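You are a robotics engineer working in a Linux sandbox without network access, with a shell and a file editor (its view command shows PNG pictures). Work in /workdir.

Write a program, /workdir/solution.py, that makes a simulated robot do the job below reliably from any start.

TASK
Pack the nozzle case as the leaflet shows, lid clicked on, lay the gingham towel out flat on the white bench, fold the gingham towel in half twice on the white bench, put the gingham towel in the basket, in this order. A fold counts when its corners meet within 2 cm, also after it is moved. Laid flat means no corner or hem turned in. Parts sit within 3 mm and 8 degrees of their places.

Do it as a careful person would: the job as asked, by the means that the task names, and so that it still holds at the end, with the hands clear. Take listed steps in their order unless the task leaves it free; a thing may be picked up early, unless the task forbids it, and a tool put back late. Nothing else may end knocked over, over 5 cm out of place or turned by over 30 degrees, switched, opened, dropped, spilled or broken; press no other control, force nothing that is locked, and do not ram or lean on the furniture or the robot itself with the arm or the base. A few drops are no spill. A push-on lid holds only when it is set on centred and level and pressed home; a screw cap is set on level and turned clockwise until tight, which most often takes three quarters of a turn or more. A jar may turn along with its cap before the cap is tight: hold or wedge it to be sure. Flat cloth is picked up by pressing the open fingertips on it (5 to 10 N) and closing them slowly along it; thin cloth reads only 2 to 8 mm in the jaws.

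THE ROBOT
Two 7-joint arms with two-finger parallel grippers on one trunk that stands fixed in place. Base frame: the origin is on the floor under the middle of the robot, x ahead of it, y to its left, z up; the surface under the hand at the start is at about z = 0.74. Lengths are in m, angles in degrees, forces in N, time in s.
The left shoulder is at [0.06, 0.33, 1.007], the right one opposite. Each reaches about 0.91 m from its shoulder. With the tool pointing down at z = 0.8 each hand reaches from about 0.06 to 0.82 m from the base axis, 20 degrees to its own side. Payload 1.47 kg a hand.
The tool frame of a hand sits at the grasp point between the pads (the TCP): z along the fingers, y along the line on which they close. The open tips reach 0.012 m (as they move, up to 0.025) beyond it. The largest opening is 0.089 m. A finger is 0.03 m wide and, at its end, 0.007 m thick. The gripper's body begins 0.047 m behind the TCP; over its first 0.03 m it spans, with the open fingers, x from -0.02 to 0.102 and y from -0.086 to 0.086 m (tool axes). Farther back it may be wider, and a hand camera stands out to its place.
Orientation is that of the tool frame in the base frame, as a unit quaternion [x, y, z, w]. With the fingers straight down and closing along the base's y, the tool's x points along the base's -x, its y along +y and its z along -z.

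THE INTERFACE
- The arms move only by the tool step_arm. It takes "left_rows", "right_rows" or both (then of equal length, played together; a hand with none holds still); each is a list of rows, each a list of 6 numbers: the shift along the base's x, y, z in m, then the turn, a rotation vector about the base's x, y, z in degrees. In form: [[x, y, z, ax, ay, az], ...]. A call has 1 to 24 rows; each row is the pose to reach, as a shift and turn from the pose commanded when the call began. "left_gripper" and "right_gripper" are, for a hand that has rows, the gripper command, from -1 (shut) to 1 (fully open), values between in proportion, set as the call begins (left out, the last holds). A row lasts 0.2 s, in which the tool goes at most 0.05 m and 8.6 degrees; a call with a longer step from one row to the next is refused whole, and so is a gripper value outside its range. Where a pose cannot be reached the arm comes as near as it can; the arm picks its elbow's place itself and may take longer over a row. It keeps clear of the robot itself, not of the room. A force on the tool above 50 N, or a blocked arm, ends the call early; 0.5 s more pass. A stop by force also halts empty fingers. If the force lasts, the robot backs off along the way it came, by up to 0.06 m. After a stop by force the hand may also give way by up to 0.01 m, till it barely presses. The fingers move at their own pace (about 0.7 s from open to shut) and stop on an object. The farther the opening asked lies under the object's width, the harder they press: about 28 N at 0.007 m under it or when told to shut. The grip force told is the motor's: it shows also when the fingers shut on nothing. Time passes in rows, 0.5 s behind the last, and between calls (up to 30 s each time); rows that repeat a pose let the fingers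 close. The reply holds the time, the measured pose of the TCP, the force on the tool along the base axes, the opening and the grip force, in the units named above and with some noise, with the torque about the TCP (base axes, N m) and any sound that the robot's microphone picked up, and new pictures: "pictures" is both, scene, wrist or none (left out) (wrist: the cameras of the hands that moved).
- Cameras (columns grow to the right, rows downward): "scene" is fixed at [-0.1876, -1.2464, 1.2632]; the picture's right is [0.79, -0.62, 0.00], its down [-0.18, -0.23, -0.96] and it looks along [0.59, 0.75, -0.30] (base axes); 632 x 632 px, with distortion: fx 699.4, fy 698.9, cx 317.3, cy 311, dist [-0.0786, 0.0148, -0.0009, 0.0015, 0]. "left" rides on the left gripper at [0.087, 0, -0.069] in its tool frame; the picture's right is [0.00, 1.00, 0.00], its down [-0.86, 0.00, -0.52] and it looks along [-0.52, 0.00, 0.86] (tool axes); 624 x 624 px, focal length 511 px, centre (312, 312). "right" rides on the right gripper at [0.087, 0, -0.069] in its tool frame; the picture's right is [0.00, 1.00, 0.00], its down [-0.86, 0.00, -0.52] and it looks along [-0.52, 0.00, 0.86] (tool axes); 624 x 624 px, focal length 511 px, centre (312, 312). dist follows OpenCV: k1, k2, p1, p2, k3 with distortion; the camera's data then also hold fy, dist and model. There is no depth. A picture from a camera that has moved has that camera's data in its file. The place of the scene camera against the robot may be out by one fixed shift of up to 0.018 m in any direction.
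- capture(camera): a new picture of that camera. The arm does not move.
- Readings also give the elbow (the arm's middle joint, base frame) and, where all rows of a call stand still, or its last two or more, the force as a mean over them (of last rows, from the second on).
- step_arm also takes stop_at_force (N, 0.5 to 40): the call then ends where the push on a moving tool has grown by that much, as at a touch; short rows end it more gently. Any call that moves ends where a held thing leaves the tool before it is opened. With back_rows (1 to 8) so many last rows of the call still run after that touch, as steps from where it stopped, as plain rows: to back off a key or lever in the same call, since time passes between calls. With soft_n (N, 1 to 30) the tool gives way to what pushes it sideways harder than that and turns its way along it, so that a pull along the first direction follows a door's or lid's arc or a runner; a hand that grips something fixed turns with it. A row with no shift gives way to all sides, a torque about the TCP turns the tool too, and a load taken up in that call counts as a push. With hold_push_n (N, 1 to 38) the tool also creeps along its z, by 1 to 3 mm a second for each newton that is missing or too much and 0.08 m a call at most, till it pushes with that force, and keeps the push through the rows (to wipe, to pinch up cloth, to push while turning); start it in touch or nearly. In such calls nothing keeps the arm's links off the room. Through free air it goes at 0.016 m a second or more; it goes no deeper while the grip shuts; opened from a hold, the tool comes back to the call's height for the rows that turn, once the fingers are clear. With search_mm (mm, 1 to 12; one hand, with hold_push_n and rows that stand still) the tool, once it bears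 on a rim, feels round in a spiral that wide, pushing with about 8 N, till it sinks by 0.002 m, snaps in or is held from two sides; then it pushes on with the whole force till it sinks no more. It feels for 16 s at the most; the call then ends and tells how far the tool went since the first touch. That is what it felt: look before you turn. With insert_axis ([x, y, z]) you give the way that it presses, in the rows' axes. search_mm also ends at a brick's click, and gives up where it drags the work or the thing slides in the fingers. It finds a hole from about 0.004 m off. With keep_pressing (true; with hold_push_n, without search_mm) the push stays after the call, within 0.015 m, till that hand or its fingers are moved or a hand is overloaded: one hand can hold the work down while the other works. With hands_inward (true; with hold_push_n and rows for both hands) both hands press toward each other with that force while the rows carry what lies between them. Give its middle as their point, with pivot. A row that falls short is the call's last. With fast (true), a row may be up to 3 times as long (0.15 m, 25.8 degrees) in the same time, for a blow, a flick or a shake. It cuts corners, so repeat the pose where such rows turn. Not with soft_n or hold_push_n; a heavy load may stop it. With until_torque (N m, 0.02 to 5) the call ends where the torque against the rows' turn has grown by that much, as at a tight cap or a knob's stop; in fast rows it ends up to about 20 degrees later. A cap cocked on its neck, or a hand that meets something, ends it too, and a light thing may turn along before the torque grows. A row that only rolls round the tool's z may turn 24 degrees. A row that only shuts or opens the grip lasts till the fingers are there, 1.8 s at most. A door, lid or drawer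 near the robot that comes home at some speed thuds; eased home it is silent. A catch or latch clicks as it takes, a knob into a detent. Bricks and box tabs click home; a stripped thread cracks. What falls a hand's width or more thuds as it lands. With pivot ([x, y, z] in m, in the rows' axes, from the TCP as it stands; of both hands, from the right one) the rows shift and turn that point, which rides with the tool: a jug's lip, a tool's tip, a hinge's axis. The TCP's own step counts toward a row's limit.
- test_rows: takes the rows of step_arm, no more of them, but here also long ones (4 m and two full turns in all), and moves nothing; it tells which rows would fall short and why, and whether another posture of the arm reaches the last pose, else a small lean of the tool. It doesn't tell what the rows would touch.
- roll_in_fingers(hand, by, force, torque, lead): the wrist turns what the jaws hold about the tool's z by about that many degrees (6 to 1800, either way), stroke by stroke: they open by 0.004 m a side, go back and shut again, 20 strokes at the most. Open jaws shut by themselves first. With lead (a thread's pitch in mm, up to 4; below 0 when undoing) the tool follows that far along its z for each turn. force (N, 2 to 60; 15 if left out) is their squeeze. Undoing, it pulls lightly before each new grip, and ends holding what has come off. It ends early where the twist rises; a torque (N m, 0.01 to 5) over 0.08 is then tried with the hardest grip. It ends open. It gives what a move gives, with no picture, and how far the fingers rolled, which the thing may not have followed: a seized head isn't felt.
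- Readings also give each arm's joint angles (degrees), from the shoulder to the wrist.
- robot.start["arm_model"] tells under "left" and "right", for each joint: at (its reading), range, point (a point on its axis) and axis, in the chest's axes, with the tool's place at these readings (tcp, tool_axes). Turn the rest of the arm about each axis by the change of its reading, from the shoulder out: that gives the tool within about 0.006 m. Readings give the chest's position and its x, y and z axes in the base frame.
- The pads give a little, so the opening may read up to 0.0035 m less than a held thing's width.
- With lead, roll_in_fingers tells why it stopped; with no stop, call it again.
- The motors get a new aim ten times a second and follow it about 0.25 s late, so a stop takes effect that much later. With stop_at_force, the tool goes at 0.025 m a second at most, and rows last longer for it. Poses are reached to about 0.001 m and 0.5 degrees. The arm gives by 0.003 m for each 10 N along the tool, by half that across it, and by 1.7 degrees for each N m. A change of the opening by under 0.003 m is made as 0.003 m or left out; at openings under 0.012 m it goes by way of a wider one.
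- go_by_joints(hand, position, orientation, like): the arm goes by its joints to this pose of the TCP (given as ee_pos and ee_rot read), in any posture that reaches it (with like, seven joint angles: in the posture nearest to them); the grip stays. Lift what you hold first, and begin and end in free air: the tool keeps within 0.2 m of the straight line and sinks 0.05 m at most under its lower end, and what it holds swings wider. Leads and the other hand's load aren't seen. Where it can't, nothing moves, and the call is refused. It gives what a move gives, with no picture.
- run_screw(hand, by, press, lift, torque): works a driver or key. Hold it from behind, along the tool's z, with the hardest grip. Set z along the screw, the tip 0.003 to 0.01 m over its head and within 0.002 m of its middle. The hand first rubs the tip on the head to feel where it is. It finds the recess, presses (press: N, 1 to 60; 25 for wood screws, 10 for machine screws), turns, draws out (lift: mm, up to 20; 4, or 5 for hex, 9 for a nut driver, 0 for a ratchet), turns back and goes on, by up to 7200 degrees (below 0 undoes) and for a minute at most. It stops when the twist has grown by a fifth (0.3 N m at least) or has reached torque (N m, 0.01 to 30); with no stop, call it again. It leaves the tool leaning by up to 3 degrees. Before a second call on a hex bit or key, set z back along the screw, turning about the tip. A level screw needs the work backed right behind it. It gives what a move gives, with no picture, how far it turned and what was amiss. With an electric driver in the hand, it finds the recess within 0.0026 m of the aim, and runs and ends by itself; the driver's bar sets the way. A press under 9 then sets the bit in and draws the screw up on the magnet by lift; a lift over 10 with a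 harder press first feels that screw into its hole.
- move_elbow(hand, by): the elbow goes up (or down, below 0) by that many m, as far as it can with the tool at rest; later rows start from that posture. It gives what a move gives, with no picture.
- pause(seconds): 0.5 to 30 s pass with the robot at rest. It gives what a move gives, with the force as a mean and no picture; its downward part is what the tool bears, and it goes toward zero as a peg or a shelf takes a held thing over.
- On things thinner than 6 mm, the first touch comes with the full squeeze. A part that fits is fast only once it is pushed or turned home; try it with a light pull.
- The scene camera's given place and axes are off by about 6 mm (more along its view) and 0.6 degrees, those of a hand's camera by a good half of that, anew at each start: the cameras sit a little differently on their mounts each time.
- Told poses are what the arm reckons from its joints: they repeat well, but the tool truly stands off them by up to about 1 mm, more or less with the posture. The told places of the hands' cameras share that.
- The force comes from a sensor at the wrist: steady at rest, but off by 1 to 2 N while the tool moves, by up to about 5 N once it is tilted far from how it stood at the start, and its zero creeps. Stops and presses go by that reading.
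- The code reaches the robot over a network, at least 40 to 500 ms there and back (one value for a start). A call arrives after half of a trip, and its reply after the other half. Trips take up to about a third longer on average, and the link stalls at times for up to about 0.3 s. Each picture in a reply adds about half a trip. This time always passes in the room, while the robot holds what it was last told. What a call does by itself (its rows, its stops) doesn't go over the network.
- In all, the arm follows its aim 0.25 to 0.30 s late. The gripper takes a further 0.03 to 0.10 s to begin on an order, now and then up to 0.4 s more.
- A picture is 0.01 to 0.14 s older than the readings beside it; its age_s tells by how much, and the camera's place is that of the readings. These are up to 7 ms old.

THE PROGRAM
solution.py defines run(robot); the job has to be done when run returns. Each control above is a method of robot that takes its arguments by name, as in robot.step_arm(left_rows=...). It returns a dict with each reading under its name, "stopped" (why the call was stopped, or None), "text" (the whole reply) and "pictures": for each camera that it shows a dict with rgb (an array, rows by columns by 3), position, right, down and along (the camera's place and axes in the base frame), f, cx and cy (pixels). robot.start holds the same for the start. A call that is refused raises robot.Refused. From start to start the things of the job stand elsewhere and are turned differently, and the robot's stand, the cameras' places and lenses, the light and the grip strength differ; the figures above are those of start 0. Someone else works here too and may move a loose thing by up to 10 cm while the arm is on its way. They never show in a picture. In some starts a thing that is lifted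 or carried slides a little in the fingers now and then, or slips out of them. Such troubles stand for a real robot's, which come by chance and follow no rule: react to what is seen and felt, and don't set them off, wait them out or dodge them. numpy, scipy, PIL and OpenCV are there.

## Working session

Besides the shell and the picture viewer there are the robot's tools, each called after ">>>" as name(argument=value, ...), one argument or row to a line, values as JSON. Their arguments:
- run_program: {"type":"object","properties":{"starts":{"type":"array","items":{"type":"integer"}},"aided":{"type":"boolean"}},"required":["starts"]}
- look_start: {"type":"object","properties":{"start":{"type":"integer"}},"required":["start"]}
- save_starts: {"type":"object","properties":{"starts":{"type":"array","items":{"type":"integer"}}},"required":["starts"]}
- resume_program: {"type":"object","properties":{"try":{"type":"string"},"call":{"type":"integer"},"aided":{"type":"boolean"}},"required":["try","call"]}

Start 0 reads:
time_s: 0.0
left_ee_pos: [0.462, 0.0268, 1.0792]
left_ee_rot: [0.0, 1.0, 0.001, 0.0]
left_contact_force: [0.0, 0.0, 0.0]
left_wrist_torque: [0.0, 0.0, 0.0]
left_opening: 0.0887
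left_gripper_force: 0.0
left_joint angles: [25.4, 5.1, 12.3, 92.6, -1.2, 82.4, -142.2]
left_elbow: [0.125, 0.287, 1.2939]
right_ee_pos: [0.4335, -0.3286, 1.0659]
right_ee_rot: [-0.001, 1.0, 0.0, 0.001]
right_contact_force: [0.0, 0.0, 0.0]
right_wrist_torque: [0.0, 0.0, 0.0]
right_opening: 0.0887
right_gripper_force: 0.0
right_joint angles: [60.5, -32.9, -45.6, 120.1, -23.0, 84.7, -157.9]
right_elbow: [0.029, -0.46, 1.2731]
chest position: [0.0001, -0.0003, 1.0068]
chest axes: [[1.0, -0.0002, 0.0], [0.0002, 1.0, 0.0], [0.0, 0.0, 1.0]]
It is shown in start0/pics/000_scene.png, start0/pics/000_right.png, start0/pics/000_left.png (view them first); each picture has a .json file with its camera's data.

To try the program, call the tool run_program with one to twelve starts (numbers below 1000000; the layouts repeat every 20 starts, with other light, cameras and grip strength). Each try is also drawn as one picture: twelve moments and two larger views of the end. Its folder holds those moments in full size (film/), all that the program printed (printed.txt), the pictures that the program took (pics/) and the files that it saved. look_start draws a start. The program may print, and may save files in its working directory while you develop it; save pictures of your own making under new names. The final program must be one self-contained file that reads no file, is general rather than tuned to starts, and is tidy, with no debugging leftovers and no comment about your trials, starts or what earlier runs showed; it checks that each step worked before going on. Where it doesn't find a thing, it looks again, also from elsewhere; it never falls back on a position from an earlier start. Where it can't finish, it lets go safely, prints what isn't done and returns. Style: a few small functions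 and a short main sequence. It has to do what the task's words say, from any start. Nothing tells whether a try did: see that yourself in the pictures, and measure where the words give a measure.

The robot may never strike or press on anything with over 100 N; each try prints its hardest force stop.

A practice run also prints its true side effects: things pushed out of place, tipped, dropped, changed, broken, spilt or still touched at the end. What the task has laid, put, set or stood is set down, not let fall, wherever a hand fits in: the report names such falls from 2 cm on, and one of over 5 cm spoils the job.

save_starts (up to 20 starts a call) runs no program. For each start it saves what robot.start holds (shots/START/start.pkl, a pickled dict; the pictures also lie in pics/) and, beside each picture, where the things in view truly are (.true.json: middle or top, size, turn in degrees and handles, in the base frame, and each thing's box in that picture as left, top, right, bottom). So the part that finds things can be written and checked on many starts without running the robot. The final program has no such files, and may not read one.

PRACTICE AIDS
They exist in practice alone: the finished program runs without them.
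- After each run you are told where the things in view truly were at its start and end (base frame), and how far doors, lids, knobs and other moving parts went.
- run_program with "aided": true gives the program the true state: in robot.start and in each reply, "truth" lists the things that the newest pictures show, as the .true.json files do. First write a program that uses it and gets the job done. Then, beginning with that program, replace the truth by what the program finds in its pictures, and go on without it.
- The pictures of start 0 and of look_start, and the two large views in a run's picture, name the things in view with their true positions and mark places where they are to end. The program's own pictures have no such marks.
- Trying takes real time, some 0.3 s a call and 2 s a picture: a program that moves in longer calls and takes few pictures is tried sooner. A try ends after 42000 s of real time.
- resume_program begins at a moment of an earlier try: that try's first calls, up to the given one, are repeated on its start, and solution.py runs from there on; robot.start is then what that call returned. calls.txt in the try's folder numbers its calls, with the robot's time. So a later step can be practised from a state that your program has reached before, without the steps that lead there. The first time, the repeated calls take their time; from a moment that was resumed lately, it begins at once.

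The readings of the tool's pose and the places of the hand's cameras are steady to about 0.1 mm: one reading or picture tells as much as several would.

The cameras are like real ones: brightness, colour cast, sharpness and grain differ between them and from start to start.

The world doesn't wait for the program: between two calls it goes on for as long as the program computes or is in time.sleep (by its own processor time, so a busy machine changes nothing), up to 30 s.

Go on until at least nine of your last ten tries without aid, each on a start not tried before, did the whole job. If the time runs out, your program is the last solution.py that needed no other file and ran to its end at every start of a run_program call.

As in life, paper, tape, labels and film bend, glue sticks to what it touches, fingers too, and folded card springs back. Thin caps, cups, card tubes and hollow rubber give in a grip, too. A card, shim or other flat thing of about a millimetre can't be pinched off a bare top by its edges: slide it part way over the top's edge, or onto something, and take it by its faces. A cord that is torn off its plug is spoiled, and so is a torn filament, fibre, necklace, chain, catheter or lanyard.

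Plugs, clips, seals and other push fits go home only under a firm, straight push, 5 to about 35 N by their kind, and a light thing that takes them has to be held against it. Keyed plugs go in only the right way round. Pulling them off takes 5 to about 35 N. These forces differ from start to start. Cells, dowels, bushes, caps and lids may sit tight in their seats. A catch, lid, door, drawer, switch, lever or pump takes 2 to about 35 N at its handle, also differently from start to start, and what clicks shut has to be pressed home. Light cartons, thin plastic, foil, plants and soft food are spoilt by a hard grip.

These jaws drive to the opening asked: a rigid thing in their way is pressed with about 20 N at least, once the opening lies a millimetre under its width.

```bash
cd /workdir; ls -laR . | head -50; cat start0/pics/*.json; nproc; free -g; python3 -c "import sys,cv2,scipy,numpy; print(sys.version, cv2.__version__, scipy.__version__, numpy.__version__)"; pip list 2>/dev/null
```

```text
.:
total 16
drwxr-xr-x  4 agent agent 4096 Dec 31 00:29 .
drwxr-xr-x 22 root  root  4096 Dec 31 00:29 ..
drwxr-xr-x  2 agent agent 4096 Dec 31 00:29 pics
drwxr-xr-x  3 agent agent 4096 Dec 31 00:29 start0

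./pics:
total 8
drwxr-xr-x 2 agent agent 4096 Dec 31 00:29 .
drwxr-xr-x 4 agent agent 4096 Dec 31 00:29 ..

./start0:
total 12
drwxr-xr-x 3 agent agent 4096 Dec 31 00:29 .
drwxr-xr-x 4 agent agent 4096 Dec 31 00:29 ..
drwxr-xr-x 2 agent agent 4096 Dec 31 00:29 pics

./start0/pics:
total 1328
drwxr-xr-x 2 agent agent   4096 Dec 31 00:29 .
drwxr-xr-x 3 agent agent   4096 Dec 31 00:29 ..
-rw-r--r-- 1 agent agent    195 Jan  1  1970 000_left.json
-rw-r--r-- 1 agent agent 444611 Jan  1  1970 000_left.png
-rw-r--r-- 1 agent agent    195 Jan  1  1970 000_right.json
-rw-r--r-- 1 agent agent 419860 Jan  1  1970 000_right.png
-rw-r--r-- 1 agent agent    278 Jan  1  1970 000_scene.json
-rw-r--r-- 1 agent agent 469143 Jan  1  1970 000_scene.png
{"position": [0.3757, 0.0265, 1.1486], "right": [-0.0005, 1.0, 0.0006], "down": [0.8553, 0.0001, 0.5182], "along": [0.5182, 0.0007, -0.8553], "f": 510.8, "cx": 312.0, "cy": 312.0, "age_s": 0.029}{"position": [0.3476, -0.3301, 1.1344], "right": [-0.0022, 1.0, -0.0012], "down": [0.855, 0.0025, 0.5187], "along": [0.5187, 0.0002, -0.855], "f": 510.8, "cx": 312.0, "cy": 312.0, "age_s": 0.041}{"position": [-0.1876, -1.2464, 1.2632], "right": [0.7857, -0.6186, 0.0], "down": [-0.1831, -0.2326, -0.9552], "along": [0.5909, 0.7505, -0.2961], "f": 699.4, "cx": 317.3, "cy": 311.0, "fy": 698.9, "dist": [-0.0786, 0.0148, -0.0009, 0.0015, 0], "model": "radial", "age_s": 0.02}2
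               total        used        free      shared  buff/cache   available
Mem:               3           0           3           0           0           3
Swap:              0           0           0
3.13.15 (main, Aug  5 2026, 12:25:43) [GCC 15.3.0] 4.12.0 1.16.1 2.3.5
```

View /workdir/start0/pics/000_scene.png

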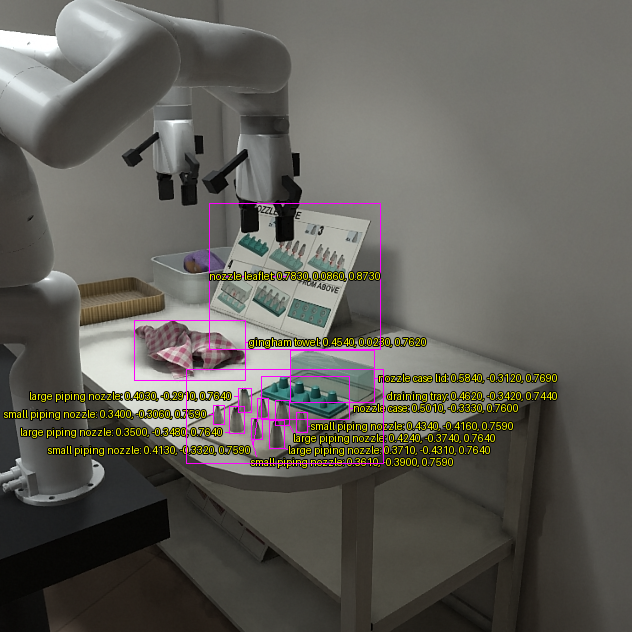

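View /workdir/start0/pics/000_right.png

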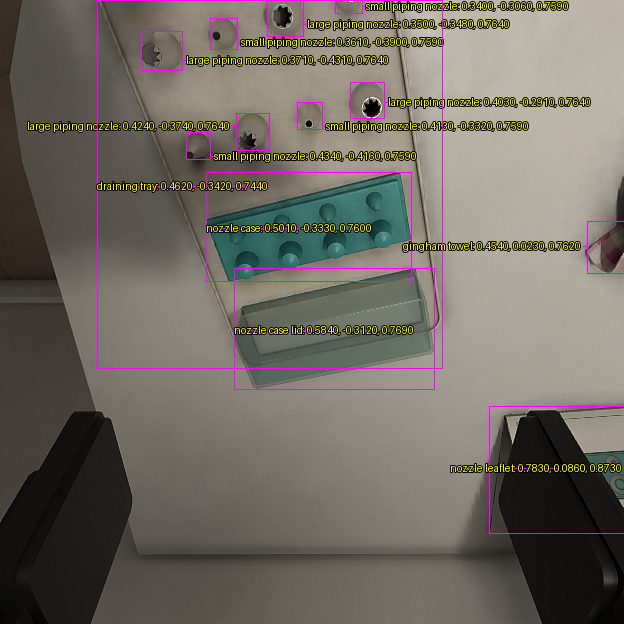

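View /workdir/start0/pics/000_left.png

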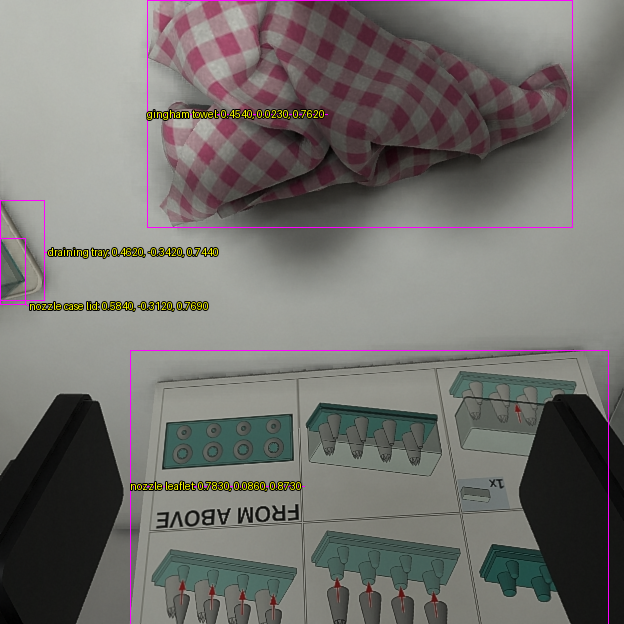

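>>> save_starts(
  starts=[0,1,2,3,4,5,6,7,8,9,10,11,12,13,14,15,16,17,18,19],
)

```text
shots/0: start.pkl, pics/000_scene.true.json, pics/000_right.true.json, pics/000_left.true.json
shots/1: start.pkl, pics/000_scene.true.json, pics/000_right.true.json, pics/000_left.true.json
shots/2: start.pkl, pics/000_scene.true.json, pics/000_right.true.json, pics/000_left.true.json
shots/3: start.pkl, pics/000_scene.true.json, pics/000_right.true.json, pics/000_left.true.json
shots/4: start.pkl, pics/000_scene.true.json, pics/000_right.true.json, pics/000_left.true.json
shots/5: start.pkl, pics/000_scene.true.json, pics/000_right.true.json, pics/000_left.true.json
shots/6: start.pkl, pics/000_scene.true.json, pics/000_right.true.json, pics/000_left.true.json
shots/7: start.pkl, pics/000_scene.true.json, pics/000_right.true.json, pics/000_left.true.json
shots/8: start.pkl, pics/000_scene.true.json, pics/000_right.true.json, pics/000_left.true.json
shots/9: start.pkl, pics/000_scene.true.json, pics/000_right.true.json, pics/000_left.true.json
shots/10: start.pkl, pics/000_scene.true.json, pics/000_right.true.json, pics/000_left.true.json
shots/11: start.pkl, pics/000_scene.true.json, pics/000_right.true.json, pics/000_left.true.json
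shots/12: start.pkl, pics/000_scene.true.json, pics/000_right.true.json, pics/000_left.true.json
shots/13: start.pkl, pics/000_scene.true.json, pics/000_right.true.json, pics/000_left.true.json
shots/14: start.pkl, pics/000_scene.true.json, pics/000_right.true.json, pics/000_left.true.json
shots/15: start.pkl, pics/000_scene.true.json, pics/000_right.true.json, pics/000_left.true.json
shots/16: start.pkl, pics/000_scene.true.json, pics/000_right.true.json, pics/000_left.true.json
shots/17: start.pkl, pics/000_scene.true.json, pics/000_right.true.json, pics/000_left.true.json
shots/18: start.pkl, pics/000_scene.true.json, pics/000_right.true.json, pics/000_left.true.json
shots/19: start.pkl, pics/000_scene.true.json, pics/000_right.true.json, pics/000_left.true.json
```

```bash
cd /workdir; ls -R shots/0; cat shots/0/pics/000_scene.true.json; echo; python3 -c "
import pickle
d=pickle.load(open('shots/0/start.pkl','rb'))
for k,v in d.items():
    if k=='pictures':
        for c,p in v.items(): print(c,{a:(b if a!='rgb' else b.shape) for a,b in p.items()})
    else: print(k, v)
"
```

```text
shots/0:
pics
start.pkl

shots/0/pics:
000_left.json
000_left.png
000_left.true.json
000_right.json
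000_right.png
000_right.true.json
000_scene.json
000_scene.png
000_scene.true.json
{"time_s": 0.0, "things": [{"name": "nozzle case", "centre": [0.501, -0.333, 0.76], "size": [0.158, 0.057, 0.033], "yaw": -76.0, "tilt": 0, "foot_top_z": [0.744, 0.777], "box": [261, 376, 349, 419]}, {"name": "large piping nozzle", "centre": [0.403, -0.291, 0.764], "size": [0.025, 0.025, 0.04], "yaw": -76.0, "tilt": 0, "foot_top_z": [0.744, 0.784], "box": [238, 388, 251, 412]}, {"name": "large piping nozzle", "centre": [0.35, -0.348, 0.764], "size": [0.025, 0.025, 0.04], "yaw": -76.0, "tilt": 0, "foot_top_z": [0.744, 0.784], "box": [229, 406, 244, 433]}, {"name": "large piping nozzle", "centre": [0.424, -0.374, 0.764], "size": [0.025, 0.025, 0.04], "yaw": -76.0, "tilt": 0, "foot_top_z": [0.744, 0.784], "box": [275, 400, 289, 425]}, {"name": "large piping nozzle", "centre": [0.371, -0.431, 0.764], "size": [0.025, 0.025, 0.04], "yaw": -76.0, "tilt": 0, "foot_top_z": [0.744, 0.784], "box": [269, 420, 284, 448]}, {"name": "small piping nozzle", "centre": [0.34, -0.306, 0.759], "size": [0.019, 0.019, 0.031], "yaw": -76.0, "tilt": 0, "foot_top_z": [0.744, 0.775], "box": [213, 405, 224, 424]}, {"name": "small piping nozzle", "centre": [0.413, -0.332, 0.759], "size": [0.019, 0.019, 0.031], "yaw": -76.0, "tilt": 0, "foot_top_z": [0.744, 0.775], "box": [257, 398, 268, 418]}, {"name": "small piping nozzle", "centre": [0.361, -0.39, 0.759], "size": [0.019, 0.019, 0.031], "yaw": -76.0, "tilt": 0, "foot_top_z": [0.744, 0.775], "box": [251, 418, 262, 439]}, {"name": "small piping nozzle", "centre": [0.434, -0.416, 0.759], "size": [0.019, 0.019, 0.031], "yaw": -76.0, "tilt": 0, "foot_top_z": [0.744, 0.775], "box": [296, 412, 307, 432]}, {"name": "nozzle case lid", "centre": [0.584, -0.312, 0.769], "size":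 [0.157, 0.056, 0.051], "yaw": -76.0, "tilt": 0, "foot_top_z": [0.744, 0.795], "box": [290, 350, 374, 402]}, {"name": "gingham towel", "centre": [0.454, 0.023, 0.762], "corners": [[0.534, -0.091, 0.749], [0.455, 0.199, 0.76], [0.417, 0.193, 0.761], [0.374, -0.082, 0.741]], "top_z": 0.811, "own_corners": [[0.441, 0.047, 0.741], [0.523, -0.1, 0.745], [0.374, -0.082, 0.741], [0.417, 0.193, 0.761]], "lies_open": 0.21, "box": [134, 320, 245, 380]}, {"name": "white bench", "top": [0.596, 0.045, 0.74], "size": [1.18, 0.68], "yaw": -90.0}, {"name": "draining tray", "centre": [0.462, -0.342, 0.744], "size": [0.19, 0.33, 0.008], "yaw": -76.0, "tilt": 0, "foot_top_z": [0.74, 0.748], "box": [186, 369, 383, 463]}, {"name": "nozzle leaflet", "centre": [0.783, 0.086, 0.873], "size": [0.42, 0.193, 0.265], "yaw": -85.0, "tilt": 0, "foot_top_z": [0.74, 1.005], "box": [209, 203, 380, 349]}]}
stopped None
text time_s: 0.0
left_ee_pos: [0.462, 0.0268, 1.0792]
left_ee_rot: [0.0, 1.0, 0.001, 0.0]
left_contact_force: [0.0, 0.0, 0.0]
left_wrist_torque: [0.0, 0.0, 0.0]
left_opening: 0.0887
left_gripper_force: 0.0
left_joint angles: [25.4, 5.1, 12.3, 92.6, -1.2, 82.4, -142.2]
left_elbow: [0.125, 0.287, 1.2939]
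right_ee_pos: [0.4335, -0.3286, 1.0659]
right_ee_rot: [-0.001, 1.0, 0.0, 0.001]
right_contact_force: [0.0, 0.0, 0.0]
right_wrist_torque: [0.0, 0.0, 0.0]
right_opening: 0.0887
right_gripper_force: 0.0
right_joint angles: [60.5, -32.9, -45.6, 120.1, -23.0, 84.7, -157.9]
right_elbow: [0.029, -0.46, 1.2731]
chest position: [0.0001, -0.0003, 1.0068]
chest axes: [[1.0, -0.0002, 0.0], [0.0002, 1.0, 0.0], [0.0, 0.0, 1.0]]
time_s 0.0
left_ee_pos [0.462, 0.0268, 1.0792]
left_ee_rot [0.0, 1.0, 0.001, 0.0]
left_contact_force [0.0, 0.0, 0.0]
left_wrist_torque [0.0, 0.0, 0.0]
left_opening 0.0887
left_gripper_force 0.0
left_joint angles [25.4, 5.1, 12.3, 92.6, -1.2, 82.4, -142.2]
left_elbow [0.125, 0.287, 1.2939]
right_ee_pos [0.4335, -0.3286, 1.0659]
right_ee_rot [-0.001, 1.0, 0.0, 0.001]
right_contact_force [0.0, 0.0, 0.0]
right_wrist_torque [0.0, 0.0, 0.0]
right_opening 0.0887
right_gripper_force 0.0
right_joint angles [60.5, -32.9, -45.6, 120.1, -23.0, 84.7, -157.9]
right_elbow [0.029, -0.46, 1.2731]
chest position [0.0001, -0.0003, 1.0068]
chest axes [[1.0, -0.0002, 0.0], [0.0002, 1.0, 0.0], [0.0, 0.0, 1.0]]
scene {'position': array([-0.1876, -1.2464,  1.2632]), 'right': array([ 0.7857, -0.6186,  0.    ]), 'down': array([-0.1831, -0.2326, -0.9552]), 'along': array([ 0.5909,  0.7505, -0.2961]), 'f': 699.4, 'cx': 317.3, 'cy': 311.0, 'fy': 698.9, 'dist': array([-0.0786,  0.0148, -0.0009,  0.0015,  0.    ]), 'model': 'radial', 'age_s': 0.02, 'rgb': (632, 632, 3)}
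right {'position': array([ 0.3476, -0.3301,  1.1344]), 'right': array([-0.0022,  1.    , -0.0012]), 'down': array([0.855 , 0.0025, 0.5187]), 'along': array([ 5.187e-01,  2.000e-04, -8.550e-01]), 'f': 510.8, 'cx': 312.0, 'cy': 312.0, 'age_s': 0.041, 'rgb': (624, 624, 3)}
left {'position': array([0.3757, 0.0265, 1.1486]), 'right': array([-5.e-04,  1.e+00,  6.e-04]), 'down': array([8.553e-01, 1.000e-04, 5.182e-01]), 'along': array([ 5.182e-01,  7.000e-04, -8.553e-01]), 'f': 510.8, 'cx': 312.0, 'cy': 312.0, 'age_s': 0.029, 'rgb': (624, 624, 3)}
arm_model {'left': {'at': [25.41, 5.12, 12.35, 92.57, -1.15, 82.45, -142.18], 'range': [[-175.0, 175.0], [-116.0, 118.0], [-175.0, 175.0], [-3.0, 181.0], [-175.0, 175.0], [-95.0, 178.0], [-175.0, 175.0]], 'point': [[0.06, 0.33, 0.0], [0.06, 0.33, 0.0], [0.0836, 0.3188, 0.2918], [0.1249, 0.2867, 0.2873], [0.402, 0.0733, 0.3189], [0.402, 0.0733, 0.3189], [0.462, 0.0267, 0.2219]], 'axis': [[0.0, 0.0, -1.0], [0.4291, 0.9033, 0.0], [-0.0806, 0.0383, -0.996], [0.6115, 0.791, -0.0191], [-0.7827, 0.6083, 0.1318], [0.6137, 0.7895, 0.0009], [-0.0003, -0.0009, 1.0]], 'slides': [False, False, False, False, False, False, False], 'tcp': [0.4621, 0.0269, 0.0721], 'tool_axes': [[-1.0, 0.0006, -0.0003], [0.0006, 1.0, 0.0009], [0.0003, 0.0009, -1.0]]}, 'right': {'at': [60.54, -32.93, -45.61, 120.08, -23.02, 84.7, -157.92], 'range': [[-175.0, 175.0], [-116.0, 118.0], [-175.0, 175.0], [-3.0, 181.0], [-175.0, 175.0], [-95.0, 178.0], [-175.0, 175.0]], 'point': [[0.06, -0.33, 0.0], [0.06, -0.33, 0.0], [-0.0183, -0.4687, 0.2459], [0.0295, -0.4603, 0.2659], [0.3628, -0.3573, 0.3056], [0.3628, -0.3573, 0.3056], [0.4333, -0.3286, 0.2087]], 'axis': [[0.0, 0.0, 1.0], [-0.8707, 0.4918, 0.0], [-0.2674, -0.4734, 0.8393], [-0.3141, 0.8662, 0.3885], [0.9223, 0.3755, -0.0915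], [-0.3771, 0.9262, -0.0009], [0.0011, -0.0006, -1.0]], 'slides': [False, False, False, False, False, False, False], 'tcp': [0.4335, -0.3287, 0.0589], 'tool_axes': [[-1.0, -0.0013, -0.0011], [-0.0013, 1.0, -0.0006], [0.0011, -0.0006, -1.0]]}}
```

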